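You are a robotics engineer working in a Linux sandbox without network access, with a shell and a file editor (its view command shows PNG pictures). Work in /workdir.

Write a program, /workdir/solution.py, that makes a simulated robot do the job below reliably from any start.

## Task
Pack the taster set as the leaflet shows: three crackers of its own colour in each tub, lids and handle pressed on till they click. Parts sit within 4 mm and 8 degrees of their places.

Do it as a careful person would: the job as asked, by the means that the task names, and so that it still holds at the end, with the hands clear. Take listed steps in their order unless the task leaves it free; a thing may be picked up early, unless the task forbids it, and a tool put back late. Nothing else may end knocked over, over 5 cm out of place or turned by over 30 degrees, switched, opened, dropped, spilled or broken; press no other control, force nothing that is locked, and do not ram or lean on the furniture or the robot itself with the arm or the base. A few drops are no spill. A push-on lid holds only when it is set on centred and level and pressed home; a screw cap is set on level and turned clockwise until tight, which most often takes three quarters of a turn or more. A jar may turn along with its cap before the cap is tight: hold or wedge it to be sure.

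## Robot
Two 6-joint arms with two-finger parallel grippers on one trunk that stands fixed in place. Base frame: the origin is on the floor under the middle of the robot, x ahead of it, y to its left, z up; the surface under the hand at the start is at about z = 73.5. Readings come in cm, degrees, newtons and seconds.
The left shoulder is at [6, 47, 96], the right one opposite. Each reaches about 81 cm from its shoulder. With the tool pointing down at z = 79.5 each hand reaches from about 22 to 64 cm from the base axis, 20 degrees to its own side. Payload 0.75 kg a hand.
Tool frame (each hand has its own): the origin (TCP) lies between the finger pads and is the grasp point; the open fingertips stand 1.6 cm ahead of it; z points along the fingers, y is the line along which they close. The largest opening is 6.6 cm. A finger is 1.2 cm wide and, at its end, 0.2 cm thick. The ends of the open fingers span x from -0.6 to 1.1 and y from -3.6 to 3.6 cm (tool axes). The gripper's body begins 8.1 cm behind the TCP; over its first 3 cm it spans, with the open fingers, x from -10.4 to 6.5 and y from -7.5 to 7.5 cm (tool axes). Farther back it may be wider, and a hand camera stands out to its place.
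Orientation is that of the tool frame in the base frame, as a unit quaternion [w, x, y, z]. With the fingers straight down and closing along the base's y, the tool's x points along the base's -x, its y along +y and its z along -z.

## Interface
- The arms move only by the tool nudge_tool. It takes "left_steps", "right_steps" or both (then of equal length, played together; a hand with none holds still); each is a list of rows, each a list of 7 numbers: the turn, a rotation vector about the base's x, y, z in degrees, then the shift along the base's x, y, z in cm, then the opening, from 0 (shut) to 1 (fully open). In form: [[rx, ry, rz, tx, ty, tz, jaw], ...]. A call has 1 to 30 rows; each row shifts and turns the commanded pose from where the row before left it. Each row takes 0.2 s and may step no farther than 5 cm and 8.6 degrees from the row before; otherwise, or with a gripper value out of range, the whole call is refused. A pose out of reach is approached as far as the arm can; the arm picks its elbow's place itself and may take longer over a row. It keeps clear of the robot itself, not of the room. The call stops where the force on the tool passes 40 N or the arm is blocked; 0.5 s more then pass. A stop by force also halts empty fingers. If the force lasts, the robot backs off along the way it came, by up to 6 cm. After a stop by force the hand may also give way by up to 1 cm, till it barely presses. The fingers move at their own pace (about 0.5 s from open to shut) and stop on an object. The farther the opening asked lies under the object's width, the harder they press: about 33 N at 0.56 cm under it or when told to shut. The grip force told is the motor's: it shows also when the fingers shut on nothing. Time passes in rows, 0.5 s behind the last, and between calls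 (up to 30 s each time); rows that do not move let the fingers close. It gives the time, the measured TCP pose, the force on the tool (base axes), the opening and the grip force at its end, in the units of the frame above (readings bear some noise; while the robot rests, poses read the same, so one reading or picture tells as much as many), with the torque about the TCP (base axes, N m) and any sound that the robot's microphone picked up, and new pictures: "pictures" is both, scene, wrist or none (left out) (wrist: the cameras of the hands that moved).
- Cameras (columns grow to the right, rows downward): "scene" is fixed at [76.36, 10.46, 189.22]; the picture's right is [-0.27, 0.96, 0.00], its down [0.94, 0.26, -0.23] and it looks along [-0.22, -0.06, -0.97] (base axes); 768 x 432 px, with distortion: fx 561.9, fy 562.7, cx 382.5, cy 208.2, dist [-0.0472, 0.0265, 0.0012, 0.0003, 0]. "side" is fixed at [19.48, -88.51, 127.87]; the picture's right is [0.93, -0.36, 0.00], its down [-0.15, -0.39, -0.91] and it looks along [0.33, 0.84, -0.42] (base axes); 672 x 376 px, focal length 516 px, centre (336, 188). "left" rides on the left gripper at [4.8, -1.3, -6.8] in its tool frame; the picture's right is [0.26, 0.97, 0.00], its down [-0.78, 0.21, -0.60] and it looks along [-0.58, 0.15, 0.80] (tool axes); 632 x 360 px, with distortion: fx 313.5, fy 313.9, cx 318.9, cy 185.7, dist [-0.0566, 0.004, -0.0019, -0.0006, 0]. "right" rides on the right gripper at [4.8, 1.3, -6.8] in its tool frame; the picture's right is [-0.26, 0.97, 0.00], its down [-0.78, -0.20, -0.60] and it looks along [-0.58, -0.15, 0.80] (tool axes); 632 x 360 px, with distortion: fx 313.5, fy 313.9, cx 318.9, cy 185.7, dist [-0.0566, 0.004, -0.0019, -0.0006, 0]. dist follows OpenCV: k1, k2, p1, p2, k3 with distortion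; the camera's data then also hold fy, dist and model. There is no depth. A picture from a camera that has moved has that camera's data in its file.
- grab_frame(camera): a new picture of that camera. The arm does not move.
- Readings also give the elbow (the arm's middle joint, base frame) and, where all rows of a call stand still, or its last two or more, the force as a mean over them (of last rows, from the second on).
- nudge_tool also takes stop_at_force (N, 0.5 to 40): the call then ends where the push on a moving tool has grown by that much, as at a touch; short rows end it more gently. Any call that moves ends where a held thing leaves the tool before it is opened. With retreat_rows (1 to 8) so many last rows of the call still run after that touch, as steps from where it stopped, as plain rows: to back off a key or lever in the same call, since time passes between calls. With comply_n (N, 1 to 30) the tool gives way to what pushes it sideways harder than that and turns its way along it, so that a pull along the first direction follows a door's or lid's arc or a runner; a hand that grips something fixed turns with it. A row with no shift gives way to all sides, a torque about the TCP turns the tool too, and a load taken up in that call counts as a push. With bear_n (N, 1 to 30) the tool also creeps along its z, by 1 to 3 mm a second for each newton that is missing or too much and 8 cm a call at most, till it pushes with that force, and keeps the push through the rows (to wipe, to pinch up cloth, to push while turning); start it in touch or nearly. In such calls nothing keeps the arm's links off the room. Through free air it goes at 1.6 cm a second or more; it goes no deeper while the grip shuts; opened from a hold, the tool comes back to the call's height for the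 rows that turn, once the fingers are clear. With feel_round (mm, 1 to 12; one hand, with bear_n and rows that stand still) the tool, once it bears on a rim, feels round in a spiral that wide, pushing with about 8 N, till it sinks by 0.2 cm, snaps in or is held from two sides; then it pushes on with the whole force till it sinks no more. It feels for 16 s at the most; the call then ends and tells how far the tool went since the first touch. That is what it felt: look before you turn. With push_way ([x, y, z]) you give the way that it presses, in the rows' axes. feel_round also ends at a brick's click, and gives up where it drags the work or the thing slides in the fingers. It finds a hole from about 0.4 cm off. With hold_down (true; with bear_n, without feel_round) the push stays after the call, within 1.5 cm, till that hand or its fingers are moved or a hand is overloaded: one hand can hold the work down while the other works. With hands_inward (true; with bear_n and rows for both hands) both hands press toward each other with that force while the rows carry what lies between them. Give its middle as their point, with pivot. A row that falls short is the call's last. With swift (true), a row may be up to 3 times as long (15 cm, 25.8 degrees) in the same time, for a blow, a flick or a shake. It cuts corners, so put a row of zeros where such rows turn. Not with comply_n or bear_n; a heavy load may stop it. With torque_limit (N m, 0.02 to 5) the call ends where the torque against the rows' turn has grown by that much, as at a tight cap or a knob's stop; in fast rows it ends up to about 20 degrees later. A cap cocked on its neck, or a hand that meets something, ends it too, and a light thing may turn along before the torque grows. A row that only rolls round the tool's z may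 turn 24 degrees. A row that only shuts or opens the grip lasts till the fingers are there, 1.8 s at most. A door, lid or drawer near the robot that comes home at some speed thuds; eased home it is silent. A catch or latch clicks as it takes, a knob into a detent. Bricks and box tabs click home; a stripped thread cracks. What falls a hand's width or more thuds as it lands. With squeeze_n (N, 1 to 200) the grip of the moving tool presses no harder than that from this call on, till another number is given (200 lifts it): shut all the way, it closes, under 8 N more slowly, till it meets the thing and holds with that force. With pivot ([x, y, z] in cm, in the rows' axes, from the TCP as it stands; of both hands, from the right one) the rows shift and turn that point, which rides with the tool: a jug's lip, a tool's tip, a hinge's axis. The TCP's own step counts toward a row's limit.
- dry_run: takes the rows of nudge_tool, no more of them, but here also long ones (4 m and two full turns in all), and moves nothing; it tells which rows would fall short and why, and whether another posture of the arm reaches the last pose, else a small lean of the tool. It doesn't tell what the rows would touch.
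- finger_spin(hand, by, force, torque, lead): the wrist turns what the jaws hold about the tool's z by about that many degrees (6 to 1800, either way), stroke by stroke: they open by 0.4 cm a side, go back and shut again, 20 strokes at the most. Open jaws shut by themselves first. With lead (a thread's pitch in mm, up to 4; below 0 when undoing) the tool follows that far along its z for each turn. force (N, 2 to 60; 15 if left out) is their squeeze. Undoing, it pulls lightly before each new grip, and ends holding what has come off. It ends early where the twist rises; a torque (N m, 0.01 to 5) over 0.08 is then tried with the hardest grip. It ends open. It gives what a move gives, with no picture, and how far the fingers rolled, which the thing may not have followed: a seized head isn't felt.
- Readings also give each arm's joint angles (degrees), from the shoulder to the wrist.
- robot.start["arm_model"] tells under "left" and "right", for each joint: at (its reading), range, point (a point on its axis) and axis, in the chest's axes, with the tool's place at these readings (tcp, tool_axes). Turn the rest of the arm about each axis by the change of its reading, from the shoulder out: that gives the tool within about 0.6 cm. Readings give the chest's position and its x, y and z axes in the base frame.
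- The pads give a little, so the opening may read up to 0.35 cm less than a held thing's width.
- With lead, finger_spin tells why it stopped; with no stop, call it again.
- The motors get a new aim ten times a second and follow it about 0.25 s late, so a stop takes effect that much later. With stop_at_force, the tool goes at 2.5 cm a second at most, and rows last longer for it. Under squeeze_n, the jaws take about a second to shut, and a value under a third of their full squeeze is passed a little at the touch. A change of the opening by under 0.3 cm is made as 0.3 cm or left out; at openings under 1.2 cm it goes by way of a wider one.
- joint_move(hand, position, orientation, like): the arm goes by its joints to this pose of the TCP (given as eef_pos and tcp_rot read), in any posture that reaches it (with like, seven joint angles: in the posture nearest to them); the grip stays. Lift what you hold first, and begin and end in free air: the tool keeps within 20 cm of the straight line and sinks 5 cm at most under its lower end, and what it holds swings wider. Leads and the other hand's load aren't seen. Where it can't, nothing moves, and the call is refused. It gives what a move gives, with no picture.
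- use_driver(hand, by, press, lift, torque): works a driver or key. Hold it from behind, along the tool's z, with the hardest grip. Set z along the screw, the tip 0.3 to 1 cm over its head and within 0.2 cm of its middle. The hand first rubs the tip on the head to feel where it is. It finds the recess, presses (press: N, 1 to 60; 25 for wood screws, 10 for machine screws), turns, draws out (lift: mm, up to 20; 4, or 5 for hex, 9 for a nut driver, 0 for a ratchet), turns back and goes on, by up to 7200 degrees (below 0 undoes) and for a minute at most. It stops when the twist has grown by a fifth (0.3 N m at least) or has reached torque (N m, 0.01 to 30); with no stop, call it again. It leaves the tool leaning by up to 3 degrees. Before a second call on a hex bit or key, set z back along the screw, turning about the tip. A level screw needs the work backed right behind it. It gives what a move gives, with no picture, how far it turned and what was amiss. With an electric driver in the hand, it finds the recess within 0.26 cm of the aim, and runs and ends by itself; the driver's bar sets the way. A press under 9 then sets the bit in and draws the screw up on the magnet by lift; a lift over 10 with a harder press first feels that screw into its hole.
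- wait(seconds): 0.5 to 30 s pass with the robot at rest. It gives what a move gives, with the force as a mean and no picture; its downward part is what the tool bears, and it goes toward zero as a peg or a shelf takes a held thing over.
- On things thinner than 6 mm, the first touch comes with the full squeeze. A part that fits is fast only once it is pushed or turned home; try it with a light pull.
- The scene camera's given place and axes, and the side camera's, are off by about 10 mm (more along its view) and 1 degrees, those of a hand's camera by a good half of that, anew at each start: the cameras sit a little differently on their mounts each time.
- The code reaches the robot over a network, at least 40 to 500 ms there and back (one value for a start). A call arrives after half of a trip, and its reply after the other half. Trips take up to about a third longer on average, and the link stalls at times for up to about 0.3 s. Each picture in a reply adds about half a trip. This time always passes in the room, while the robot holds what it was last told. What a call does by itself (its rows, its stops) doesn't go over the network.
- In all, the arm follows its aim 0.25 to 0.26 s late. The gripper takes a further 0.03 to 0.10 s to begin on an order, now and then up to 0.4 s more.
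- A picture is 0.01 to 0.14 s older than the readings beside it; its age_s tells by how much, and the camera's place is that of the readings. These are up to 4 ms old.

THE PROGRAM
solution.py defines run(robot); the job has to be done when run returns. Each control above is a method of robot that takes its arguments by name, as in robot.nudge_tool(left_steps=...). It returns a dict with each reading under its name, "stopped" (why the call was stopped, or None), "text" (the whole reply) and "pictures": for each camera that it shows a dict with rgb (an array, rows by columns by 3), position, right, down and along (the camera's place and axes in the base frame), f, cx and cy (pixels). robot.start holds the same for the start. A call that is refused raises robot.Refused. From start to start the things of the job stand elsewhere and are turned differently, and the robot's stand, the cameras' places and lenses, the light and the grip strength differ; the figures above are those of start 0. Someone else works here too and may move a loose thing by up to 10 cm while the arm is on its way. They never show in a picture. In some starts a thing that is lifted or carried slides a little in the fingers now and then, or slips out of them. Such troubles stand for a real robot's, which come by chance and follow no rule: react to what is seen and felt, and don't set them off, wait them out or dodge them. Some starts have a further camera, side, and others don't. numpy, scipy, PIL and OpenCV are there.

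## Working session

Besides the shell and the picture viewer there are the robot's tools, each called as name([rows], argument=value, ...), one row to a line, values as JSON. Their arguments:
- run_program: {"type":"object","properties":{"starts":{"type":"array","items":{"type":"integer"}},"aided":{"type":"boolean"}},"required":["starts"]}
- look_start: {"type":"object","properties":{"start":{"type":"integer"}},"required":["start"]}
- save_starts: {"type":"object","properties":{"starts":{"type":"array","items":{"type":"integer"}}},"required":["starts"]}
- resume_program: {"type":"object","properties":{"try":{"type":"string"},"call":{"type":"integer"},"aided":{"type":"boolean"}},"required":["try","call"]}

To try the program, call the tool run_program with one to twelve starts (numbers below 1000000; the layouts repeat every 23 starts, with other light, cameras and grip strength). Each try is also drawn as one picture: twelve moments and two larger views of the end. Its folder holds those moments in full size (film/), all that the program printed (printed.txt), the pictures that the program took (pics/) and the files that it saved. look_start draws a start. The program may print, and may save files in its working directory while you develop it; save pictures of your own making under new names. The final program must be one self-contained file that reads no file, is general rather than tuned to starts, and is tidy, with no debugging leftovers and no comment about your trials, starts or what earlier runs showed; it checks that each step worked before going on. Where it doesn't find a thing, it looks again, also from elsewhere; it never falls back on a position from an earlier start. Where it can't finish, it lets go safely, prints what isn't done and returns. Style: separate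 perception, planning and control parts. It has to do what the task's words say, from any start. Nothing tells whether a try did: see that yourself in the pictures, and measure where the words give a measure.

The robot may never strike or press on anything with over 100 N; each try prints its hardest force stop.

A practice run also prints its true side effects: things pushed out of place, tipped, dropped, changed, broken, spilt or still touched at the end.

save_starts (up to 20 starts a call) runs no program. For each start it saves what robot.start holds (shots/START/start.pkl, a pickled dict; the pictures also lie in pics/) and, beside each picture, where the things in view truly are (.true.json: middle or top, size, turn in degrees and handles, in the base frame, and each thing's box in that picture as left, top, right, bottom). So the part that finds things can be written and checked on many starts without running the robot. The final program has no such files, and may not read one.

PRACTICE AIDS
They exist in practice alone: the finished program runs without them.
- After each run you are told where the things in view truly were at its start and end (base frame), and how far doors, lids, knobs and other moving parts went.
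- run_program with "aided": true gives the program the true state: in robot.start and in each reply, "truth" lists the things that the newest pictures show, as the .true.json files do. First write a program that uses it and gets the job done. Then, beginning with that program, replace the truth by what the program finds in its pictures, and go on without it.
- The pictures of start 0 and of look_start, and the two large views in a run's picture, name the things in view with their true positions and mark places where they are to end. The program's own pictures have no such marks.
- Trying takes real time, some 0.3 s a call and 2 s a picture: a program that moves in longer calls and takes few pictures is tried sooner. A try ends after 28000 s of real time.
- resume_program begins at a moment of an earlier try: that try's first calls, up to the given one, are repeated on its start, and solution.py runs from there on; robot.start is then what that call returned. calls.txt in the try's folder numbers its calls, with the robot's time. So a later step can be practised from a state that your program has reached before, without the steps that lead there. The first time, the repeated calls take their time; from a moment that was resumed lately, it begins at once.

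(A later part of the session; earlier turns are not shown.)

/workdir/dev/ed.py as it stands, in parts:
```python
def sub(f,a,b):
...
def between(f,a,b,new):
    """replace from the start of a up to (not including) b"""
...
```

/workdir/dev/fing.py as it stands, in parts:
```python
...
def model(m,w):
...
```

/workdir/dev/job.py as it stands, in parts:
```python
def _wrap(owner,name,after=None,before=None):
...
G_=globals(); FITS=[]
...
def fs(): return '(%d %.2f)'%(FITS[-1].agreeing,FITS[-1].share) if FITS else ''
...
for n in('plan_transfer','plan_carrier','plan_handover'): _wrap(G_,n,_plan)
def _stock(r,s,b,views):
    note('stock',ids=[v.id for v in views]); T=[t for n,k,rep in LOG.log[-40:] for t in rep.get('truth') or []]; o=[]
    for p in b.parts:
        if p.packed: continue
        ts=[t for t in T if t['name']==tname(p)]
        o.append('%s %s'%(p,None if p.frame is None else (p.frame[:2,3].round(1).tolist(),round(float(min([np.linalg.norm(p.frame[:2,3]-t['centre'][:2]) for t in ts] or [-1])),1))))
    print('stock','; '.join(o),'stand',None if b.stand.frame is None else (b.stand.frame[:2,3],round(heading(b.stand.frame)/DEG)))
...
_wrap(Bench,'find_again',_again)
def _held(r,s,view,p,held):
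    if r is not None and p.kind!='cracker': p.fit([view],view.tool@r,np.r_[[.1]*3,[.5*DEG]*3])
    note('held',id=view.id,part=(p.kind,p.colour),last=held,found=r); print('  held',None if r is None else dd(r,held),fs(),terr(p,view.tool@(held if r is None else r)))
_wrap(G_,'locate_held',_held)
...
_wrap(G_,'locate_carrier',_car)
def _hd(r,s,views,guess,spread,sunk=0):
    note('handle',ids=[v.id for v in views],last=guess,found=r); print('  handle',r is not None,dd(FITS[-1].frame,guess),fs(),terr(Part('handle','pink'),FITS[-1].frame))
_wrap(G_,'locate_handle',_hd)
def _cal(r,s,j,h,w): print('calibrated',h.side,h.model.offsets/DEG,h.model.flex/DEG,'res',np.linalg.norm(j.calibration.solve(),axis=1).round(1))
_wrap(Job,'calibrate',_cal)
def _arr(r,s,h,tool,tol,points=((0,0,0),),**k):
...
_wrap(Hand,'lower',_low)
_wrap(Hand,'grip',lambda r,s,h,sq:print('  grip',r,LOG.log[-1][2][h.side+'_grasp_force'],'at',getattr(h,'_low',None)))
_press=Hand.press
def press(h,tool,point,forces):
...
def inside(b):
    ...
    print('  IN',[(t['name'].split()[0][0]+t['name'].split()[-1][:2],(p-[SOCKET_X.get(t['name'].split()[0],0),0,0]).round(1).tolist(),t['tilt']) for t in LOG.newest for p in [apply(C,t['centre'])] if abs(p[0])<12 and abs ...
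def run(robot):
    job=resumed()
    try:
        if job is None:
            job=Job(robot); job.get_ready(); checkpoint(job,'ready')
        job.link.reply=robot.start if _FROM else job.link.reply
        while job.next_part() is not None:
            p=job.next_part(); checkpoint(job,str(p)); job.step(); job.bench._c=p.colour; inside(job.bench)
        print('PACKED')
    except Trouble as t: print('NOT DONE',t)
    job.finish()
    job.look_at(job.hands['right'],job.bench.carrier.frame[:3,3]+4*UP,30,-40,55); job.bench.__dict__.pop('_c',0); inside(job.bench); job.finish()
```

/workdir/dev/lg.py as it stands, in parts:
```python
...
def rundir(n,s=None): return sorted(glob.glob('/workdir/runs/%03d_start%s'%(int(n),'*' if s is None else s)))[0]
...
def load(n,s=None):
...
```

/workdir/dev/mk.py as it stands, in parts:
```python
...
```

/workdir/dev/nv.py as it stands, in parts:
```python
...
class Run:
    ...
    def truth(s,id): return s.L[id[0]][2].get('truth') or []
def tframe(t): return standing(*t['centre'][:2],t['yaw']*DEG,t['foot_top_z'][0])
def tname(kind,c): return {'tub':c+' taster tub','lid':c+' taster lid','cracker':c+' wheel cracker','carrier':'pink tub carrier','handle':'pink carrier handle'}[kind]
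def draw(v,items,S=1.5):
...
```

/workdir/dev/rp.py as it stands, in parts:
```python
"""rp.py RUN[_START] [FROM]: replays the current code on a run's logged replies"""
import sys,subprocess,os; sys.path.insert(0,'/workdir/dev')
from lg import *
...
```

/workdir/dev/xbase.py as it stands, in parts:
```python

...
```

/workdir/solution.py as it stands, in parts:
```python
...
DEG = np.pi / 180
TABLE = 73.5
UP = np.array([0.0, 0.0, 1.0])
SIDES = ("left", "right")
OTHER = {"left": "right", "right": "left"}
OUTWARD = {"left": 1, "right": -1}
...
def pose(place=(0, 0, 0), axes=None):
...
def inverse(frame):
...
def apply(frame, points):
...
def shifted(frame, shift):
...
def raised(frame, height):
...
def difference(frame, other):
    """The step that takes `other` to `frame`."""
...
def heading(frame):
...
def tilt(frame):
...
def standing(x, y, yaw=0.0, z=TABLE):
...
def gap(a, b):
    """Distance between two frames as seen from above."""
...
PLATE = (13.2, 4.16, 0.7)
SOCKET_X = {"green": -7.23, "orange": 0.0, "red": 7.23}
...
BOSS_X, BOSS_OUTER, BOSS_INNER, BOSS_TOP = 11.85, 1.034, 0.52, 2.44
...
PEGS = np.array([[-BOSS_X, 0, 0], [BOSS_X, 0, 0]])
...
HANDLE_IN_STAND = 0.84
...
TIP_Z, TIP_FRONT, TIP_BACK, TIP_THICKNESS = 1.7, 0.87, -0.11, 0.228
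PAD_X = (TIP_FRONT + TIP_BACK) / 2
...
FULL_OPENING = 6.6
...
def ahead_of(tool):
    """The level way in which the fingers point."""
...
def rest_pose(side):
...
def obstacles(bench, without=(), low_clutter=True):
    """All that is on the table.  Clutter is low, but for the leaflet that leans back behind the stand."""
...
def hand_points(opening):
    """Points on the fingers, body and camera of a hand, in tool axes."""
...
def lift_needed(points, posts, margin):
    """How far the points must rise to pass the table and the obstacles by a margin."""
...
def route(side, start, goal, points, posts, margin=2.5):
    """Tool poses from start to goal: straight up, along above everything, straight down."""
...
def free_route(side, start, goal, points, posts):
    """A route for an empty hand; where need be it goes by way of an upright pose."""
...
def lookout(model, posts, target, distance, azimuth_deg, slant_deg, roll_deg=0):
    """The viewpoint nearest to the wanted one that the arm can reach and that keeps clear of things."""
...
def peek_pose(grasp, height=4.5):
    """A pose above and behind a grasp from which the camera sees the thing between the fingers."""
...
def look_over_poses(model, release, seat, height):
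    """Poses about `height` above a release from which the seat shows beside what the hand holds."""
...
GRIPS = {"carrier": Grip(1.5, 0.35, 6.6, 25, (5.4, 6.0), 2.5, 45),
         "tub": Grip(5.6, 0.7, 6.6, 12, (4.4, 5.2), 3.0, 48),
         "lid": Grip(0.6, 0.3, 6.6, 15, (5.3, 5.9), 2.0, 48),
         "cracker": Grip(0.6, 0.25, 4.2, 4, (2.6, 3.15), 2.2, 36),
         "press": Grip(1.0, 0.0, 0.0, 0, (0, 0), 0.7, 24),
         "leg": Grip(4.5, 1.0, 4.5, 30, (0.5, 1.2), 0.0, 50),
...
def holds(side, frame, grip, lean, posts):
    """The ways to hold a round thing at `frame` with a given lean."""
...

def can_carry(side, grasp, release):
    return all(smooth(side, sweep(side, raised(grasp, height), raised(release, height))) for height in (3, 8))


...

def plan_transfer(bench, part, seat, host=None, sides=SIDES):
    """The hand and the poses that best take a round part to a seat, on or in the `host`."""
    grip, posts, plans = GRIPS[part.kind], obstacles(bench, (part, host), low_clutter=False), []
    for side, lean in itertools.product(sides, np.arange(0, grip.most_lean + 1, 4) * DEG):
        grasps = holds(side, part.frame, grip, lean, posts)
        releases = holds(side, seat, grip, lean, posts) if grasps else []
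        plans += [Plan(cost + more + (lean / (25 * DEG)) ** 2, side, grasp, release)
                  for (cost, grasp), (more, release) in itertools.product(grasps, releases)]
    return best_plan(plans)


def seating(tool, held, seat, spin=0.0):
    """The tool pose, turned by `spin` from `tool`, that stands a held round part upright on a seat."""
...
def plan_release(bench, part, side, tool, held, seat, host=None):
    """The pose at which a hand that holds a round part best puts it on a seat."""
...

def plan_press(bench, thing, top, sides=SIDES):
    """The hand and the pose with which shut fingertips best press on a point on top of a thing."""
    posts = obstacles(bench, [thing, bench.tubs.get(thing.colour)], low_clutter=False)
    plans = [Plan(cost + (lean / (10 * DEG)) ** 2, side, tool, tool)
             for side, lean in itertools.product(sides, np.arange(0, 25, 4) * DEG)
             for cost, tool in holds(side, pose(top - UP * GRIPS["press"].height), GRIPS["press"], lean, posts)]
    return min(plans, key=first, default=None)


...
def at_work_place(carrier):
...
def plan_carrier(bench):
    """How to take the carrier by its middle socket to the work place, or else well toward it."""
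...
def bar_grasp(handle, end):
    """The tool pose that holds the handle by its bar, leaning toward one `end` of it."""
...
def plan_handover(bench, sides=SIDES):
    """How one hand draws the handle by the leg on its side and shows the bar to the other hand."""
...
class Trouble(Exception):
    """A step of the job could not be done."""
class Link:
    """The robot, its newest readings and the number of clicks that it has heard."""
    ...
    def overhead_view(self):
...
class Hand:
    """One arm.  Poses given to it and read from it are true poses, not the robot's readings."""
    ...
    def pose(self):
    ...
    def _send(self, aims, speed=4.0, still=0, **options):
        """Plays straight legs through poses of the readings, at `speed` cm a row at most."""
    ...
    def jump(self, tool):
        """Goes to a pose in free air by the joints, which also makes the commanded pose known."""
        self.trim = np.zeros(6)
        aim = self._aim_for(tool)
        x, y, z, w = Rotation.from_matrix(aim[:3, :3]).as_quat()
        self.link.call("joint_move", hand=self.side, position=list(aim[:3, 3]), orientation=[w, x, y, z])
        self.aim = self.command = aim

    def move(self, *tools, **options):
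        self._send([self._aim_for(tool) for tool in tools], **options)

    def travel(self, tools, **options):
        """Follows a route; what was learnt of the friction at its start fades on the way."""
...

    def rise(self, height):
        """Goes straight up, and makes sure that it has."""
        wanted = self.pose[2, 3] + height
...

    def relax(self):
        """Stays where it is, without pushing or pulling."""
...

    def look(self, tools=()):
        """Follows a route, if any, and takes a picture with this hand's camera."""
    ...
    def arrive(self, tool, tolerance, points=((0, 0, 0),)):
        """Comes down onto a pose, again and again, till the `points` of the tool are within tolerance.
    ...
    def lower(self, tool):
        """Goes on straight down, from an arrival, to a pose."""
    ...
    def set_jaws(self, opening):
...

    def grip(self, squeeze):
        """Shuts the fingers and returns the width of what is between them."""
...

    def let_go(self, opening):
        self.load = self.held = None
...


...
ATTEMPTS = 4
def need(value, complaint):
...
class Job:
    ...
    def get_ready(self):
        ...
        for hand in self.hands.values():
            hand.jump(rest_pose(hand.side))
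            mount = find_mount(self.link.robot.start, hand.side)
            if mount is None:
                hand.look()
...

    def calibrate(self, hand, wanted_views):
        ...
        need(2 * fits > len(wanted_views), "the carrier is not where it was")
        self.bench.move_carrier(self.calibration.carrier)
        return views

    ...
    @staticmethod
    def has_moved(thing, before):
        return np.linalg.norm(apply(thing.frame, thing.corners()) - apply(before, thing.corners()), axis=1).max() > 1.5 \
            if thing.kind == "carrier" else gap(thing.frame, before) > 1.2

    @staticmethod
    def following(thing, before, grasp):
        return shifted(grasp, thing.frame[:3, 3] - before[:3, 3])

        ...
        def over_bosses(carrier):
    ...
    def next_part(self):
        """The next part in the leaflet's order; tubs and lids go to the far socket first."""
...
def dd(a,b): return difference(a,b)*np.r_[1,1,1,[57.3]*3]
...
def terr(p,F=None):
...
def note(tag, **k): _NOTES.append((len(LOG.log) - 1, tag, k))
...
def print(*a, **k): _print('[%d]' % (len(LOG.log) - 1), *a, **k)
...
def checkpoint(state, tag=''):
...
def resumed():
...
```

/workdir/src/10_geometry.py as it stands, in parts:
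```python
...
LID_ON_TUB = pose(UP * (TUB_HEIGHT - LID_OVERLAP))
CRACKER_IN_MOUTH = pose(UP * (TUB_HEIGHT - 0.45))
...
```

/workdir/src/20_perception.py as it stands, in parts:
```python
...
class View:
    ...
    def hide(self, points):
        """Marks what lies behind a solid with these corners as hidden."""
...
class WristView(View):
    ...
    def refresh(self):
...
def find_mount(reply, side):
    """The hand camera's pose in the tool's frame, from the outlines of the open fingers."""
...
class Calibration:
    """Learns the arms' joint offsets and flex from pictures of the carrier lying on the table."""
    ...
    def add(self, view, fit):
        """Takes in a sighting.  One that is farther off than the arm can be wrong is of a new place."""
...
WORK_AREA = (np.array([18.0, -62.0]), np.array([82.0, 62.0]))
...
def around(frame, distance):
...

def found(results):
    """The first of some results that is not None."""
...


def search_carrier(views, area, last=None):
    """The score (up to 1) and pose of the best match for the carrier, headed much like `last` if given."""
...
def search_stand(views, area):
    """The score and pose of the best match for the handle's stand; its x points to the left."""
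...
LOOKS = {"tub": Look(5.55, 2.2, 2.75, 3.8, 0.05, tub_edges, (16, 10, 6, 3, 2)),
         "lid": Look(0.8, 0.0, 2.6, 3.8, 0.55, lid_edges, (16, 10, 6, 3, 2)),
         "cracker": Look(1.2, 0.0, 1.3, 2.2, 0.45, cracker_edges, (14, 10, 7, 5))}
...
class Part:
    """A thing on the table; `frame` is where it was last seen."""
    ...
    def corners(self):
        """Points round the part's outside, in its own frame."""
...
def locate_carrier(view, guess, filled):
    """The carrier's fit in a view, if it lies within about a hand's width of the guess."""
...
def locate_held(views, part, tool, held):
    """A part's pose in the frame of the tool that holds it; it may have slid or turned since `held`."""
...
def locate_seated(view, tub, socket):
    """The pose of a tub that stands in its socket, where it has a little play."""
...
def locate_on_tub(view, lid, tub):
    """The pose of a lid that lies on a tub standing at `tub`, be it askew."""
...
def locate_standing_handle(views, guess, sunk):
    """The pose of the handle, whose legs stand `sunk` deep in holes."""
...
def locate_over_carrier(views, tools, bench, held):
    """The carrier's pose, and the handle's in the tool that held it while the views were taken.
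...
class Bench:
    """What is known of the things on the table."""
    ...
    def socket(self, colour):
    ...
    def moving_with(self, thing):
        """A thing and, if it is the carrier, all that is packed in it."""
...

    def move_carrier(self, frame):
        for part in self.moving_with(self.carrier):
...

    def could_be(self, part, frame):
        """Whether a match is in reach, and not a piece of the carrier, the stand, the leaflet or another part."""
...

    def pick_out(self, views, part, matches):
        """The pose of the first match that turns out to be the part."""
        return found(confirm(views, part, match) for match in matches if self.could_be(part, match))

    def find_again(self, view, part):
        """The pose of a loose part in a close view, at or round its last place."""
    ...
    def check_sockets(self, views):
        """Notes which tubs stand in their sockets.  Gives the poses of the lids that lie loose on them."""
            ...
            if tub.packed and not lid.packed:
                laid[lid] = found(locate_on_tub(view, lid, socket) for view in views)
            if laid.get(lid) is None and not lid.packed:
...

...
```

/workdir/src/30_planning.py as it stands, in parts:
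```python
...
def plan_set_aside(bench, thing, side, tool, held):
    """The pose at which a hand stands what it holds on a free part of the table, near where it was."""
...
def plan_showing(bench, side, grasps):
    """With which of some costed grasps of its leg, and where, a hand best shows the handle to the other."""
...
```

```bash
cd /workdir; sed -i 's/^def found(results):/def any_of(results):/; s/return found(confirm/return any_of(confirm/; s/= found(locate_/= any_of(locate_/' src/20_perception.py
cat > src/50_job.py <<'EOF'


# ======================================================================================
# The job
# ======================================================================================

# Views are given by distance, then azimuth off the arm's bearing, slant and roll in degrees.
FIRST_CALIBRATION = ((34, 0, 40, 0), (34, 35, 35, 20), (34, -35, 45, -20), (33, 10, 22, -25), (36, -10, 55, 25))
CLOSE_CALIBRATION = ((28, 0, 20, 0), (26, 40, 35, 0), (26, -30, 40, 0))
SURVEY = {"left": (((42, 6), 38, -10, 45), ((62, 10), 40, 0, 45), ((65, 40), 38, 0, 36), ((48, 34), 36, 0, 22)),
          "right": (((52, -42), 38, -10, 45), ((68, -38), 36, 0, 42), ((66, -16), 38, 0, 45),
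                    ((48, -8), 38, 10, 50), ((50, -24), 38, 0, 50), ((38, -24), 34, -10, 22))}
SEARCH = {side: [((x, y * way), 30, azimuth * way, slant) for x, y, azimuth, slant in (
    (34, 48, 0, 10), (56, 50, 20, 35), (58, 24, -25, 35), (42, 14, 25, 30), (26, 4, -20, 25), (28, 22, 0, 15))]
    for side, way in OUTWARD.items()}
PEG_VIEWS = ((30, 25, 45), (30, 50, 35), (30, -50, 40))
PRESS_FORCES = (6, 12, 18, 24, 29, 33, 37, 40, 43, 46, 49, 52, 55)


class Worker:
    """Both hands and what is known of the table: getting about, picking up and putting down."""

    def __init__(self, robot):
        self.link = Link(robot)
        self.hands = {side: Hand(self.link, side) for side in SIDES}
        self.calibration = Calibration({side: hand.model for side, hand in self.hands.items()})
        self.bench = Bench()

    # ---- Getting about ----

    def outline(self, hand):
        """Points on a hand and its load, and the obstacles to them."""
        points = np.vstack([hand_points(hand.opening), apply(hand.held, hand.load.corners())])
        return points, obstacles(self.bench, self.bench.moving_with(hand.load))

    def way(self, hand, goal):
        """A hand's route to a pose, with what it holds."""
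        if hand.load is None:
            return free_route(hand.side, hand.pose, goal, hand_points(FULL_OPENING), obstacles(self.bench))
        return route(hand.side, hand.pose, goal, *self.outline(hand), 4.0 if hand.load.kind == "carrier" else 1.9)

    def made_clear(self, hand, tool):
        """The pose, raised if need be till the hand and its load are well above everything."""
        points, posts = self.outline(hand)
        return raised(tool, max(lift_needed(apply(tool, points), posts, 1.9), 0))

    def park(self, hand):
        if not hand.parked and hand.load is None:
            hand.jaw = 1.0
            hand.travel(self.way(hand, rest_pose(hand.side)))
            hand.parked = True

    def take_turn(self, side):
        """The hand of a side, with the other one out of its way."""
        self.park(self.hands[OTHER[side]])
        return self.hands[side]

    def holder(self, thing):
        return next((hand for hand in self.hands.values() if hand.load is thing), None)

    def look_from(self, hand, tool):
        return hand.look(self.way(hand, tool))

    def look_at(self, hand, target, *view):
        tool = lookout(hand.model, obstacles(self.bench), target, *view)
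        return self.look_from(hand, need(tool, "there is no place to look from"))

    # ---- Getting to know the arms and the table ----

    def get_ready(self):
        """Learns how the cameras sit and where the hands truly are, and takes stock of the table."""
        for hand in self.hands.values():
            self.learn_mount(hand)
        score, self.bench.carrier.frame = search_carrier([self.link.overhead_view()], WORK_AREA)
        if score < 0.4:
            score, self.bench.carrier.frame = search_carrier(self.survey(SURVEY), WORK_AREA)
        need(score > 0.4, "the carrier is not to be seen")
        views = []
        for side in SIDES:
            views += self.calibrate(side, FIRST_CALIBRATION) + self.survey(SURVEY, [side])
        for view in views:
            view.refresh()
        self.take_stock(views, {})

    def learn_mount(self, hand):
        """Finds how the camera sits on a hand, from wherever its fingers stand out well."""
        mount = find_mount(self.link.robot.start, hand.side)
        for shift in ((0, 0, 0), (12, 0, 0), (14, -12 * OUTWARD[hand.side], -4)):
            if mount is None:
                hand.jump(shifted(rest_pose(hand.side), shift))
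                hand.look()
                mount = find_mount(self.link.reply, hand.side)
        hand.model.mount = need(mount, f"the {hand.side} fingers are not to be seen")
        hand.jump(rest_pose(hand.side))
        hand.parked = True

    def calibrate(self, side, wanted_views):
        """Looks at the carrier from several sides, to set an arm's readings right."""
        hand, bench, views, fits = self.take_turn(side), self.bench, [], 0
        for wanted in wanted_views:
            views.append(self.look_at(hand, bench.carrier.frame[:3, 3], *wanted))
            fit = locate_carrier(views[-1], bench.carrier.frame, bench.filled)
            if fit is not None and fit.agreeing > 100:
                self.calibration.add(views[-1], fit)
                bench.move_carrier(self.calibration.carrier)
                fits += 1
        need(2 * fits > len(wanted_views), "the carrier is not where it was")
        return views

    def survey(self, wanted_views, sides=SIDES):
        """Pictures of the table, from those of the wanted views that can be had."""
        views = []
        for side in sides:
            hand, posts = self.take_turn(side), obstacles(self.bench)
            tools = [lookout(hand.model, posts, (*target, TABLE), *view) for target, *view in wanted_views[side]]
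            views += [self.look_from(hand, tool) for tool in tools if tool is not None]
        return views

    def take_stock(self, views, known):
        """Finds the loose things in the views; if one is missing, it looks from other places too."""
        self.bench.take_stock(views, known)
        if not self.bench.complete:
            self.bench.take_stock(views + self.survey(SEARCH), known)

    def see_carrier(self, view):
        """The carrier's pose as a view shows it; the bench takes note of it too."""
        fit = need(locate_carrier(view, self.bench.carrier.frame, self.bench.filled), "the carrier is not where it was")
        self.bench.move_carrier(standing(*fit.frame[:2, 3], heading(fit.frame)))
        return fit.frame

    def see_tub(self, tub, view):
        tub.frame = need(locate_seated(view, tub, self.bench.socket(tub.colour)), f"the {tub} is not in its socket")
        return tub.frame

    def view_set(self):
        """Close pictures of the carrier and all that is in it, one by each hand."""
        return [self.look_at(self.take_turn(side), self.bench.carrier.frame[:3, 3] + 4 * UP, 28, 20 * OUTWARD[side], 35)
                for side in SIDES]

    # ---- Picking up ----

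    def pick_up(self, thing, make_plan, find):
        """Grips a thing as planned; `find(view)` checks its place on the way in.  Gives the hand and the plan."""
        grip = GRIPS[thing.kind]
        for _ in range(6):
            plan = need(make_plan(), f"there is no way to move the {thing}")
            hand, planned = self.take_turn(plan.side), thing.frame
            hand.jaw = 1.0
            find(self.look_from(hand, peek_pose(plan.grasp)))
            if has_moved(thing, planned):
                continue
            hand.jaw = grip.opening / FULL_OPENING
            hand.arrive(raised(shifted(plan.grasp, difference(thing.frame, planned)[:3]), grip.hover), 0.2)
            find(hand.look())
            if has_moved(thing, planned):
                continue
            grasp = shifted(plan.grasp, difference(thing.frame, planned)[:3])
            if gap(grasp, hand.pose) > 0.18:
                hand.arrive(raised(grasp, grip.hover), 0.15)
            hand.lower(grasp)
            hand.take(thing, grip)
            return hand, plan
        raise Trouble(f"the {thing} does not stay in its place")

    def pick_up_part(self, part, seat, host=None):
        def find(view):
            part.frame = need(self.bench.find_again(view, part), f"the {part} is not where it was")

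        need(part.frame, f"the {part} is not to be seen")
        return self.pick_up(part, partial(plan_transfer, self.bench, part, seat, host), find)[0]

    # ---- Putting down ----

    def see_load(self, hand, view):
        """Notes how the held part lies in the fingers, and says by how much that has changed."""
        part, before = hand.load, hand.held
        hand.held = need(locate_held([view], part, view.tool, before), f"the {part} is not to be seen in the hand")
        view.hide(apply(view.tool @ hand.held, part.corners()))
        return np.linalg.norm(apply(hand.held, part.corners()) - apply(before, part.corners()), axis=1).max()

    def bring_over(self, hand, seat, find_seat, heights, host=None):
        """Carries the held part to just above its seat.  Gives the tool pose that seats it.

        `heights` are those for looking at the seat and for the last stop above it.
        """
        part = hand.load
        for _ in range(5):
            plan = need(plan_release(self.bench, part, hand.side, hand.pose, hand.held, seat, host),
                        f"there is no way to put the {part} in its place")
            tools = [self.made_clear(hand, tool) for tool in look_over_poses(hand.model, plan.release, seat, heights[0])]
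            view = self.look_from(hand, min(tools, key=lambda tool: round(tool[2, 3] - tools[0][2, 3])))
            self.see_load(hand, view)
            seat = find_seat(view)
            tool = seating(plan.release, hand.held, seat)
            change = difference(tool, plan.release)
            if np.linalg.norm(change[:3]) < 1.5 and np.linalg.norm(change[3:]) < 6 * DEG:
                hand.travel(self.way(hand, raised(tool, heights[1] + 1.8)))
                hand.arrive(raised(tool, heights[1]), 0.1, [hand.held[:3, 3]])
                if self.see_load(hand, hand.look()) < 0.35:
                    return tool
        raise Trouble(f"the {part} does not come to rest over its place")

    def stand_on_table(self, hand, tool):
        """Lowers what the hand holds onto the table, where the tool pose has it stand, and lets go."""
        thing, frame = hand.load, tool @ hand.held
        hand.travel(self.way(hand, raised(tool, 3)))
        hand.arrive(raised(tool, 1.0), 0.4)
        hand.move(raised(tool, -0.2), speed=0.4)
        hand.let_go(GRIPS[thing.kind].opening)
        self.bench.move(thing, standing(*frame[:2, 3], heading(frame)))

    def set_aside(self, hand):
        """Stands what a hand holds on a free part of the table."""
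        thing = hand.load
        hand.rise_to(TABLE + 12)
        if thing.kind in LOOKS:
            view = hand.look()
            hand.held = any_of([locate_held([view], thing, view.tool, hand.held), hand.held])
        plan = need(plan_set_aside(self.bench, thing, hand.side, hand.pose, hand.held),
                    f"there is no room to put the {thing} down")
        hand.travel(self.way(hand, raised(plan.release, 6)))
        self.stand_on_table(hand, plan.release)

    def free(self, hand):
        """Gets rid of a hand's load, safely, and parks the hand."""
        if hand.load is not None and hand.load.packed:
            hand.let_go(GRIPS[hand.load.kind].opening)
        if hand.load is not None:
            self.set_aside(hand)
        if not hand.parked:
            hand.rise_to(min(hand.pose[2, 3] + 3, TABLE + 18))
            self.park(hand)
            hand.jump(rest_pose(hand.side))

    def recover(self):
        """Frees the hands and takes stock of the table anew.  A hand that has the handle keeps it."""
        bench = self.bench
        keeper = None if bench.handle.packed else self.holder(bench.handle)
        for hand in self.hands.values():
            if hand is not keeper:
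                self.free(hand)
        if keeper is not None:
            keeper.rise_to(min(keeper.pose[2, 3] + 3, TABLE + 18))
            return
        views = self.survey(SURVEY)
        score, carrier = search_carrier(views, WORK_AREA, bench.carrier.frame if bench.filled else None)
        need(score > 0.3, "the carrier is not to be seen")
        bench.move_carrier(carrier)
        close = self.view_set()
        self.see_carrier(close[-1])
        self.take_stock(views + close, bench.check_sockets(close))


class Packer(Worker):
    """The leaflet's steps.  Each can be tried again after `recover`."""

    def fetch_carrier(self):
        """Brings the carrier to where both hands work best on it, as soon as there is a way."""
        carrier = self.bench.carrier
        for _ in range(3):
            if at_work_place(carrier.frame) or plan_carrier(self.bench) is None:
                break
            hand, plan = self.pick_up(carrier, partial(plan_carrier, self.bench), self.see_carrier)
            self.stand_on_table(hand, plan.release)
            self.see_carrier(self.look_at(hand, carrier.frame[:3, 3], 30, 0, 30))
        if at_work_place(carrier.frame) and not at_work_place(self.calibration.carrier):
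            for hand in sorted(self.hands.values(), key=lambda hand: hand.parked):
                self.calibrate(hand.side, CLOSE_CALIBRATION)

    def seat_tub(self, tub):
        def find_socket(view):
            return self.see_carrier(view) @ pose((SOCKET_X[tub.colour], 0, PLATE[2]))

        hand = self.pick_up_part(tub, self.bench.socket(tub.colour))
        for _ in range(4):
            tool = self.bring_over(hand, self.bench.socket(tub.colour), find_socket, (4, 2.2))
            hand.move(raised(tool, 0.9), speed=0.5)
            if hand.pose[2, 3] < tool[2, 3] + 1.35:
                hand.move(raised(tool, -0.1), speed=0.5)
                self.see_load(hand, hand.look())
                off = difference(hand.pose @ hand.held, tool @ hand.held)
                if np.linalg.norm(off[:3]) < 0.7 and tilt(hand.pose @ hand.held) < 7 * DEG:
                    break
            hand.move(raised(tool, 3.5), speed=1)
        else:
            raise Trouble(f"the {tub} does not go into its socket")
        hand.let_go(6.0)
        tub.frame = self.bench.socket(tub.colour)
        self.see_tub(tub, hand.look([raised(tool, height) for height in (2, 4, 6)]))
        tub.packed = True

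    def drop_in_cracker(self, cracker):
        """Lets a cracker go in its tub's mouth; the fingers then close in, to be sure that it is gone."""
        tub = self.bench.tubs[cracker.colour]
        hand = self.pick_up_part(cracker, tub.frame @ CRACKER_IN_MOUTH, tub)
        tool = self.bring_over(hand, tub.frame @ CRACKER_IN_MOUTH,
                               lambda view: self.see_tub(tub, view) @ CRACKER_IN_MOUTH, (2.7, 0.9), tub)
        hand.move(tool, speed=0.5)
        held = hand.held
        hand.let_go(hand.opening + 0.45)
        hand.set_jaws(2.0)
        if hand.opening > 2.45:
            hand.load, hand.held = cracker, held
            raise Trouble(f"the {cracker} does not fall into its tub")
        cracker.frame, cracker.packed = tub.frame, True
        hand.rise_to(tool[2, 3] + 2.5)
        hand.jaw = 1.0
        self.see_tub(tub, hand.look([raised(tool, 4)]))

    def press_home(self, thing):
        """Presses on the top of a lid or the handle, with shut fingers, till it clicks."""
        clicks, fingertips = self.link.clicks, (PAD_X, 0, TIP_Z)
        plan = need(plan_press(self.bench, thing), f"there is no way to press on the {thing}")
        hand = self.take_turn(plan.side)
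        hand.jaw = 0.0
        hand.travel(self.way(hand, raised(plan.grasp, 3)))
        hand.arrive(raised(plan.grasp, 0.7), 0.15, [fingertips])
        hand.press(plan.grasp, fingertips, PRESS_FORCES)
        hand.move(raised(plan.grasp, 4), speed=2)
        hand.jaw = 1.0
        need(self.link.clicks > clicks, f"the {thing} does not click")

    def press_on_lid(self, lid):
        tub, clicks = self.bench.tubs[lid.colour], self.link.clicks
        hand = self.pick_up_part(lid, tub.frame @ LID_ON_TUB, tub)
        tool = self.bring_over(hand, tub.frame @ LID_ON_TUB, lambda view: self.see_tub(tub, view) @ LID_ON_TUB,
                               (4, 1.25), tub)
        need(hand.press(tool, hand.held[:3, 3], [3]) < 0.45, f"the {lid} does not go onto its tub")
        hand.let_go(FULL_OPENING)
        lid.frame = tub.frame @ LID_ON_TUB
        view = hand.look([raised(tool, height) for height in (2, 4, 6)])
        if self.link.clicks == clicks:
            laid = need(locate_on_tub(view, lid, tub.frame), f"the {lid} does not lie on its tub")
            need(gap(laid, tub.frame) < 0.6 and tilt(laid) < 6 * DEG, f"the {lid} lies askew on its tub")
            self.press_home(lid)
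        lid.packed = True

    def draw_handle(self):
        """Takes the handle out of its stand by a leg."""
        bench, handle, grip = self.bench, self.bench.handle, GRIPS["leg"]
        handle.frame = raised(need(bench.stand.frame, "the handle's stand is not to be seen"), HANDLE_IN_STAND)
        hand = self.take_turn(need(plan_handover(bench), "there is no way to draw the handle").side)
        views = [self.look_at(hand, apply(handle.frame, (0, 0, 4)), 32, 10 * OUTWARD[hand.side], 50)]
        score, stand = search_stand(views, around(bench.stand.frame, 13))
        if score > 0.5:
            bench.stand.frame, handle.frame = stand, raised(stand, HANDLE_IN_STAND)
        views.append(self.look_at(hand, apply(handle.frame, (9 * OUTWARD[hand.side], 0, 4)), 24, 0, 55))
        handle.frame = need(locate_standing_handle(views, handle.frame, 1.0), "the handle is not in its stand")
        plan = need(plan_handover(bench, [hand.side]), "there is no way to draw the handle")
        hand.jaw = grip.opening / FULL_OPENING
        hand.travel(self.way(hand, shifted(plan.grasp, 2 * UP - 5 * ahead_of(plan.grasp))))
        hand.arrive(plan.grasp, 0.15)
        hand.take(handle, grip)
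        hand.shift(4.5 * UP, speed=0.5)

    def hand_over_handle(self, giver):
        """Holds the handle out by its leg, and takes it by the bar with the other hand."""
        handle, grip, hand = self.bench.handle, GRIPS["handle"], self.hands[OTHER[giver.side]]
        handle.frame = giver.pose @ giver.held
        plan = need(plan_showing(self.bench, giver.side, [(0, giver.pose)]), "there is no way to hand the handle over")
        giver.travel(self.way(giver, plan.release))
        giver.arrive(plan.release, 0.5)
        handle.frame = giver.pose @ giver.held
        view = self.look_at(hand, apply(handle.frame, (0, 0, 8)), 24, -10 * OUTWARD[giver.side], 25)
        giver.held = need(locate_held([view], handle, giver.pose, giver.held), "the handle is not to be seen in the hand")
        handle.frame = giver.pose @ giver.held
        need(tilt(handle.frame) < 12 * DEG, "the handle has turned in the fingers")
        grasp = bar_grasp(handle.frame, OUTWARD[giver.side])
        hand.jaw = grip.opening / FULL_OPENING
        hand.move(raised(grasp, 5))
        hand.arrive(grasp, 0.12)
        hand.take(handle, grip)
        giver.let_go(5)
        giver.shift(-5.5 * ahead_of(giver.pose), speed=2)
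        self.park(giver)

    def see_handle(self, hand):
        """The other hand looks how the handle hangs over the carrier.  Gives the tool pose that starts it in."""
        bench, watcher, views, tools = self.bench, self.hands[OTHER[hand.side]], [], []
        bench.handle.frame = hand.pose @ hand.held
        target = bench.carrier.frame[:3, 3] + (0, 3 * OUTWARD[watcher.side], 4.5)
        for distance, azimuth, slant in PEG_VIEWS:
            views.append(self.look_at(watcher, target, distance, azimuth * OUTWARD[watcher.side], slant))
            tools.append(hand.pose)
        self.see_carrier(views[0])
        carrier, held = locate_over_carrier(views, tools, bench, hand.held)
        hand.held = need(held, "the handle is not to be seen over the carrier")
        return over_bosses(carrier, hand.pose, hand.held)

    def press_in_handle(self, hand):
        """Sets the handle's legs into their holes and presses on it, still holding its bar."""
        handle, clicks = self.bench.handle, self.link.clicks
        tool = over_bosses(self.bench.carrier.frame, hand.pose, hand.held)
        for _ in range(4):
            hand.travel(self.way(hand, raised(tool, 1.5)))
            hand.arrive(raised(tool, 1.5), 0.3, apply(hand.held, PEGS))
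            before, tool = tool, self.see_handle(hand)
            if gap(tool, before) < 1.0 and np.linalg.norm(difference(tool, before)[3:]) < 4 * DEG:
                break
        else:
            raise Trouble("the handle does not come to rest over the carrier")
        hand.arrive(raised(tool, 0.35), 0.1, apply(hand.held, PEGS))
        home = raised(tool, PLATE[2] - BOSS_TOP)
        seat = home @ hand.held
        hand.press(home, hand.held[:3, 3], (0, *PRESS_FORCES))
        if self.link.clicks == clicks:
            self.see_handle(hand)
            misses = apply(hand.pose @ hand.held, PEGS) - apply(seat, PEGS)
            need(np.linalg.norm(misses, axis=1).max() < 0.8, "the handle does not go into its holes")
        handle.frame, handle.packed = seat, self.link.clicks > clicks
        hand.let_go(GRIPS["handle"].opening)
        hand.rise_to(hand.pose[2, 3] + 5)

    def fit_handle(self, handle):
        """Goes on with the handle from wherever it now is."""
        if self.holder(handle) is None and (handle.frame is None or gap(handle.frame, self.bench.carrier.frame) > 1):
            self.draw_handle()
        if self.holder(handle) is not None and abs(inverse(self.holder(handle).held)[0, 3]) > BOSS_X / 2:
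            self.hand_over_handle(self.holder(handle))
        if self.holder(handle) is not None:
            self.press_in_handle(self.holder(handle))
        if not handle.packed:
            self.press_home(handle)
            handle.packed = True

    def pack(self, part):
        if self.holder(part) is None:
            self.fetch_carrier()
        {"tub": self.seat_tub, "cracker": self.drop_in_cracker, "lid": self.press_on_lid,
         "handle": self.fit_handle}[part.kind](part)

    def step(self, part):
        """Packs a part or, failing that, gets ready for another try.  Says whether the work can go on."""
        clicks = self.link.clicks
        if attempt(f"Packing the {part}", partial(self.pack, part)):
            return True
        part.failures += 1
        part.packed |= part.kind in ("lid", "handle") and self.link.clicks > clicks
        return attempt("Taking stock", self.recover, ATTEMPTS)

    def inspect(self):
        """Checks that the lids and the handle, which have clicked, are seen in their places."""
        bench, views = self.bench, self.view_set()
        for colour, lid in bench.lids.items():
            need(any_of(locate_on_tub(view, lid, bench.socket(colour)) for view in views), f"the {lid} is not to be seen")
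        need(locate_standing_handle(views, bench.handle.frame, BOSS_TOP - PLATE[2]), "the handle is not to be seen")

    def finish(self):
        """Leaves the hands empty and clear, and tells how far the job has got."""
        left = [str(part) for part in (*self.bench.parts, self.bench.handle) if not part.packed]
        sound = not left and attempt("Checking the set", self.inspect, 2)
        for hand in sorted(self.hands.values(), key=lambda hand: hand.load is not None):
            attempt(f"Clearing the {hand.side} hand", partial(self.free, hand), ATTEMPTS)
        if left:
            print(f"Not done. Not packed: {', '.join(left)}.")
        else:
            print("The taster set is packed." if sound else "All parts went in, but the last look does not confirm it.")


def attempt(name, action, tries=1):
    """Says whether an action goes through in so many tries, and prints what gets in its way."""
    for _ in range(tries):
        try:
            action()
            return True
        except Trouble as trouble:
            print(f"{name}: {trouble}.")
    return False


def run(robot):
    packer = Packer(robot)
    going = attempt("Getting ready", packer.get_ready, ATTEMPTS)
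    while going and (part := next_part(packer.bench)) is not None:
        going = packer.step(part)
    packer.finish()
EOF
cat > /tmp/e6.py <<'EOF'
import sys; sys.path.insert(0,'/workdir/dev')
from ed import *
between('p','    def move_carrier(self, frame):','    def could_be(','''    def move(self, thing, frame):
        for other in self.moving_with(thing):
            if other is not thing:
                other.frame = frame @ inverse(thing.frame) @ other.frame
        thing.frame = frame

''')
s=open('/workdir/src/50_job.py').read()
s=s.replace('self.bench.move_carrier(','self.bench.move(self.bench.carrier, ').replace('bench.move_carrier(','bench.move(bench.carrier, ')
open('/workdir/src/50_job.py','w').write(s)
sub('l','''def plan_press(bench, thing, top, sides=SIDES):
    """The hand and the pose with which shut fingertips best press on a point on top of a thing."""
''','''def plan_press(bench, thing):
    """The hand and the pose with which shut fingertips best press on the middle of a thing's top."""
    top = apply(thing.frame, UP * thing.height)
''')
sub('l','''             for side, lean in itertools.product(sides, np.arange(0, 25, 4) * DEG)''','''             for side, lean in itertools.product(SIDES, np.arange(0, 25, 4) * DEG)''')
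sub('l','''def plan_transfer(bench, part, seat, host=None, sides=SIDES):''','''def plan_transfer(bench, part, seat, host=None):''')
sub('l','''itertools.product(sides, np.arange(0, grip.most_lean + 1, 4) * DEG)''','''itertools.product(SIDES, np.arange(0, grip.most_lean + 1, 4) * DEG)''')
sub('l','''def can_carry(''','''def has_moved(thing, before):
    """Whether a thing lies so far from its pose `before` that a grasp has to be planned anew."""
    axis = np.outer(thing.shape[:, 0], [1, 0, 0])
    return np.linalg.norm((apply(thing.frame, axis) - apply(before, axis))[:, :2], axis=1).max() > 1.2


def can_carry(''')
between('c','    def rise(self, height):','    def relax(self):','''    def rise_to(self, z):
        """Goes straight up to a height, if it is below it, and makes sure that it has."""
        for _ in range(4):
            if self.pose[2, 3] > z - 0.7:
                return
            self.shift(UP * (z - self.pose[2, 3]), speed=1)
        raise Trouble(f"the {self.side} hand does not rise")

''')
between('c','    def grip(self, squeeze):','    def let_go(','''    def take(self, thing, grip):
        """Shuts the fingers on a thing, which they centre, and checks its width."""
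        self.jaw = 0.0
        self._send([], still=1, squeeze_n=grip.squeeze)
        self._send([], still=2)
        if not grip.widths[0] < self.opening < grip.widths[1]:
            self.set_jaws(grip.opening)
            raise Trouble(f"the fingers do not close well on the {thing}")
        self.load, self.held, self.width = thing, inverse(self.pose) @ thing.frame, self.opening
        if grip is not GRIPS["leg"]:
            self.held[1, 3] -= apply(self.held, UP * grip.height)[1]

''')
sub('c','''        self.aim = self.command = aim

''','''        self.aim = self.command = aim
        self.parked = np.allclose(tool, rest_pose(self.side))

''')
sub('j','''        hand.jump(rest_pose(hand.side))
        hand.parked = True
''','''        hand.jump(rest_pose(hand.side))
''')
# harness
f='/workdir/dev/job.py'
s=open(f).read()
s=s.replace('def _stock(r,s,b,views):','def _stock(r,s,b,views,known):')
s=s.replace('''def _held(r,s,view,p,held):
    if r is not None and p.kind!='cracker': p.fit([view],view.tool@r,np.r_[[.1]*3,[.5*DEG]*3])
    note('held',id=view.id,part=(p.kind,p.colour),last=held,found=r); print('  held',None if r is None else dd(r,held),fs(),terr(p,view.tool@(held if r is None else r)))''',
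'''def _held(r,s,views,p,tool,held):
    view=views[0]
    if r is not None and p.kind!='cracker': p.fit(views,tool@r,np.r_[[.1]*3,[.5*DEG]*3])
    if p.kind=='handle': note('handle',ids=[v.id for v in views],last=tool@held,found=None if r is None else tool@r)
    else: note('held',id=view.id,part=(p.kind,p.colour),last=held,found=r)
    print('  held',None if r is None else dd(r,held),fs(),terr(p,tool@(held if r is None else r)))
    if r is not None and (np.linalg.norm(dd(r,held)[:3])>.7 or np.linalg.norm(dd(r,held)[3:])>5): print('!! SLID',p,dd(r,held))
def _ontub(r,s,view,p,tub):
    note('seated',id=view.id,part=(p.kind,p.colour),last=tub@LID_ON_TUB,found=r); print('  on tub',p,dd(FITS[-1].frame,tub@LID_ON_TUB),r is not None,fs(),terr(p,FITS[-1].frame))
_wrap(G_,'locate_on_tub',_ontub)''')
s=s.replace('def _hd(r,s,views,guess,spread,sunk=0):','def _hd(r,s,views,guess,sunk):').replace("'locate_handle'","'locate_standing_handle'")
s=s.replace("def _cal(r,s,j,h,w): print(","def _cal(r,s,j,side,w): h=j.hands[side]; print(").replace("_wrap(Job,'calibrate'","_wrap(Worker,'calibrate'")
s=s.replace("""_wrap(Hand,'grip',lambda r,s,h,sq:print('  grip',r,""","""_wrap(Hand,'take',lambda r,s,h,t,g:print('  grip',h.width,""")
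i=s.index('def run(robot):')
s=s[:i]+'''def run(robot):
    job=resumed(); going=True
    if job is None:
        job=Packer(robot); going=attempt("Getting ready",job.get_ready,ATTEMPTS)
    job.link.reply=robot.start if _FROM else job.link.reply
    while going and (p:=next_part(job.bench)) is not None:
        checkpoint(job,str(p)); going=job.step(p); job.bench._c=p.colour; inside(job.bench)
    job.finish()
'''
open(f,'w').write(s)
EOF
python /tmp/e6.py; python dev/mk.py job; python -m pyflakes solution.py 2>&1 | head; python dev/rp.py 25_9 2>&1 | cut -c1-200 | tail -32
```

```text
python3.13: No module named pyflakes
[69]   grip 4.76 9.7 at [ 0.09 -0.02  0.02 -0.1  -0.14 -0.26]
[70]   held [-0.12 -0.04  0.04  0.   -0.72 -0.01] (117 0.89) Terr [-0.1  -0.76  0.58] tilt 11
[70]   carrier [ 0.05  0.02 -0.01  0.21 -0.5   0.11] (54 0.89) Terr [-0.08 -0.07 -0.01] tilt 0
[73]   held [-0.01 -0.02  0.    0.16 -0.05 -0.07] (105 0.80) Terr [ 0.04 -0.06  0.13] tilt 0
[76]   held [ 0.03  0.01 -0.01 -0.16  0.35  0.06] (109 0.83) Terr [ 0.02 -0.04  0.11] tilt 0
[76]   let go orange tub [27.52  0.16 74.31] F [-0.1, -0.2, 8.0] w 4.76
[78]   seated orange tub [ 0.04 -0.02  0.03  0.31 -0.55 -0.  ] True (117 0.97) Terr [ 0.07 -0.09  0.03] tilt 0
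[78]   IN [('otu', [-0.0, -0.1, 4.3], 0)]
[78] CHECKPOINT red tub
[78]   plan right cost 0.0 lean 4 az -0>0
[79]   find red tub [-0.28  0.07  0.14] (166 0.99) Terr [-0.11 -0.24  0.08] tilt 0
[82]   find red tub [ 0.02 -0.01  0.01] (158 0.99) Terr [-0.09 -0.25  0.08] tilt 0
[87]   grip 4.68 10.0 at [-0.07  0.08  0.07 -0.05 -0.19  0.  ]
[88]   held [-0.12 -0.    0.03 -0.35 -0.69  0.02] (115 0.91) Terr [-0.08 -0.1   0.07] tilt 0
[88]   carrier [-0.05 -0.03  0.02 -0.05 -0.02  0.1 ] (97 0.92) Terr [-0.13 -0.11  0.02] tilt 0
[92]   held [-0.    0.01 -0.   -0.14 -0.    0.  ] (105 0.83) Terr [-0.06 -0.05  0.04] tilt 1
[95]   held [-0.01  0.01 -0.   -0.08 -0.07 -0.  ] (116 0.91) Terr [-0.11 -0.07  0.06] tilt 1
[95]   let go red tub [28.39 -6.97 74.26] F [0.7, 2.3, 7.4] w 4.68
[97]   seated red tub [ 0.02  0.01  0.02  0.28 -0.53 -0.  ] True (144 0.95) Terr [-0.05 -0.16  0.02] tilt 0
[97]   IN [('rtu', [-0.1, -0.1, 4.3], 0)]
[97] CHECKPOINT green cracker
[97]   plan left cost 0.1 lean 0 az -36>0
[99]   find green cracker [-0.16 -0.13  0.  ] (37 0.93) Terr [-0.03 -0.28 -0.  ] tilt 0
[101]   find green cracker [ 0.06 -0.01 -0.  ] (35 0.88) Terr [ 0.03 -0.28 -0.01] tilt 0
[104]   grip 2.89 4.6 at [ 0.05 -0.01  0.02  0.17 -0.11  0.42]
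[105]   held [-0.03 -0.01 -0.02 -1.5  -1.72  0.03] (20 0.77) Terr [-0.08 -0.17 -0.11] tilt 0
[105]   seated green tub [-0.06  0.07  0.01 -0.04  0.13 -0.  ] True (84 0.97) Terr [-0.15 -0.08  0.01] tilt 0
[108]   held [ 0.    0.01 -0.01 -1.49 -1.02  0.03] (21 0.81) Terr [-0.02 -0.21 -0.03] tilt 2
[109]   let go green cracker [26.48  7.29 80.64] F [1.9, -1.8, 5.3] w 2.89
[111] Packing the green cracker: the green cracker does not fall into its tub.
[112]   held [0. 0. 0. 0. 0. 0.] (0 0.00) Terr [0.19 0.28 9.75] tilt 180
diverged at 113: nudge_tool ['left_steps'] vs nudge_tool ['left_steps', 'pictures']
```

```bash
cd /workdir/dev; cat > /tmp/t1.py <<'EOF'
import sys; sys.path.insert(0,'/workdir/dev')
from nv import *
import re
for run in ['22_2','22_4','22_6','24_8','24_10','24_9','24_11','24_13','24_16','25_9','25_11','25_3','25_5','25_12']:
    R=Run(run); txt=open(rundir(*run.split('_'))+'/printed.txt').read()
    for i,c in re.findall(r'\[(\d+)\]   let go (\w+) lid',txt):
        i=int(i); ids=[k for k in R.cal if i<k[0]<i+4]
        if not ids: continue
        tub=[k['found'] for j,t,k in R.N if t=='seated' and j<=i and k['part']==('tub',c) and k['found'] is not None][-1]
        v=R.view(ids[0]); lid=Part('lid',c); F=locate_on_tub(v,lid,tub)
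        fit=lid.fit([v], tub @ LID_ON_TUB, np.r_[0.5, 0.5, 0.15, [2 * DEG] * 3])
        t=[t for t in R.truth(ids[0]) if t['name']==c+' taster lid']; tt=[t for t in R.truth(ids[0]) if t['name']==c+' taster tub']
        print(run,i,c,F is not None,difference(fit.frame,tub@LID_ON_TUB)*[1,1,1,57,57,57],fit.agreeing,round(fit.share,2),t and tt and (np.subtract(t[0]['centre'],tt[0]['centre']).round(1),t[0]['tilt']))
EOF
python /tmp/t1.py
```

```text
22_4 278 green True [-0.04 -0.09  0.09  0.1  -0.04  0.  ] 55 0.76 (array([0. , 0. , 3.5]), 0)
22_4 310 orange True [ 0.16 -0.11  0.13  1.15 -0.28  0.01] 49 1.0 (array([0. , 0. , 3.5]), 0)
22_4 336 red True [-0.07 -0.01  0.14  1.18 -0.31  0.01] 47 0.87 (array([0. , 0.1, 3.5]), 0)
22_6 274 green True [-0.07 -0.17  0.12 -0.03 -0.17 -0.  ] 52 0.95 (array([0. , 0. , 3.5]), 0)
22_6 299 orange True [-0.04  0.1   0.2  -0.69 -0.76  0.01] 63 0.88 (array([0. , 0. , 3.5]), 0)
22_6 325 red True [-0.02  0.01  0.16  0.85 -0.56 -0.  ] 64 0.89 (array([ 0. , -0.1,  3.5]), 0)
24_8 284 green True [ 0.01 -0.14  0.12  0.33 -0.2  -0.  ] 57 0.79 (array([0. , 0. , 3.5]), 0)
24_8 350 orange True [ 0.02 -0.09  0.2  -0.03  0.07  0.  ] 69 0.96 (array([0. , 0. , 3.5]), 0)
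24_8 376 red True [-0.1  -0.03  0.1   1.59 -0.29 -0.  ] 49 0.68 (array([0. , 0.1, 3.5]), 0)
24_10 274 green True [-0.04 -0.28  0.07  0.03  0.03  0.  ] 62 0.86 (array([ 0. , -0.1,  3.5]), 0)
24_10 302 orange True [ 0.01 -0.1   0.13  0.45 -0.02  0.  ] 72 1.0 (array([ 0. , -0.1,  3.5]), 0)
24_10 335 red True [-0.06  0.    0.12  1.29  0.    0.  ] 49 0.8 (array([0. , 0. , 3.5]), 0)
25_9 263 green True [ 0.07 -0.09  0.21  0.51 -0.4  -0.  ] 52 0.96 (array([0. , 0. , 3.5]), 0)
25_9 285 orange True [ 0.06 -0.11  0.21  0.86 -0.61 -0.  ] 66 0.92 (array([0. , 0. , 3.5]), 0)
25_9 308 red True [ 0.   -0.11  0.19  0.27 -0.42 -0.  ] 58 0.89 (array([0. , 0. , 3.5]), 0)
25_11 249 red True [-0.05 -0.05  0.17  0.28 -0.54 -0.  ] 47 0.9 (array([0. , 0. , 3.5]), 0)
25_11 275 orange True [-0.06 -0.03  0.15  0.34 -0.04  0.  ] 54 1.0 (array([0. , 0. , 3.5]), 0)
25_11 299 green True [-0.11 -0.11  0.16  0.56  0.13  0.  ] 64 0.9 (array([ 0. , -0.1,  3.5]), 0)
25_12 274 green True [-0.01 -0.06  0.2   1.05 -0.22 -0.  ] 48 0.98 (array([0.1, 0. , 3.5]), 0)
```

```bash
cd /workdir; python dev/mk.py job; python -c "print([23*(100+37*i)+l for i,l in enumerate([3,5,12,14,2,13,16,17,18,21,22,0])])"
```

```text
[2303, 3156, 4014, 4867, 5706, 6568, 7422, 8274, 9126, 9980, 10832, 11661]
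```

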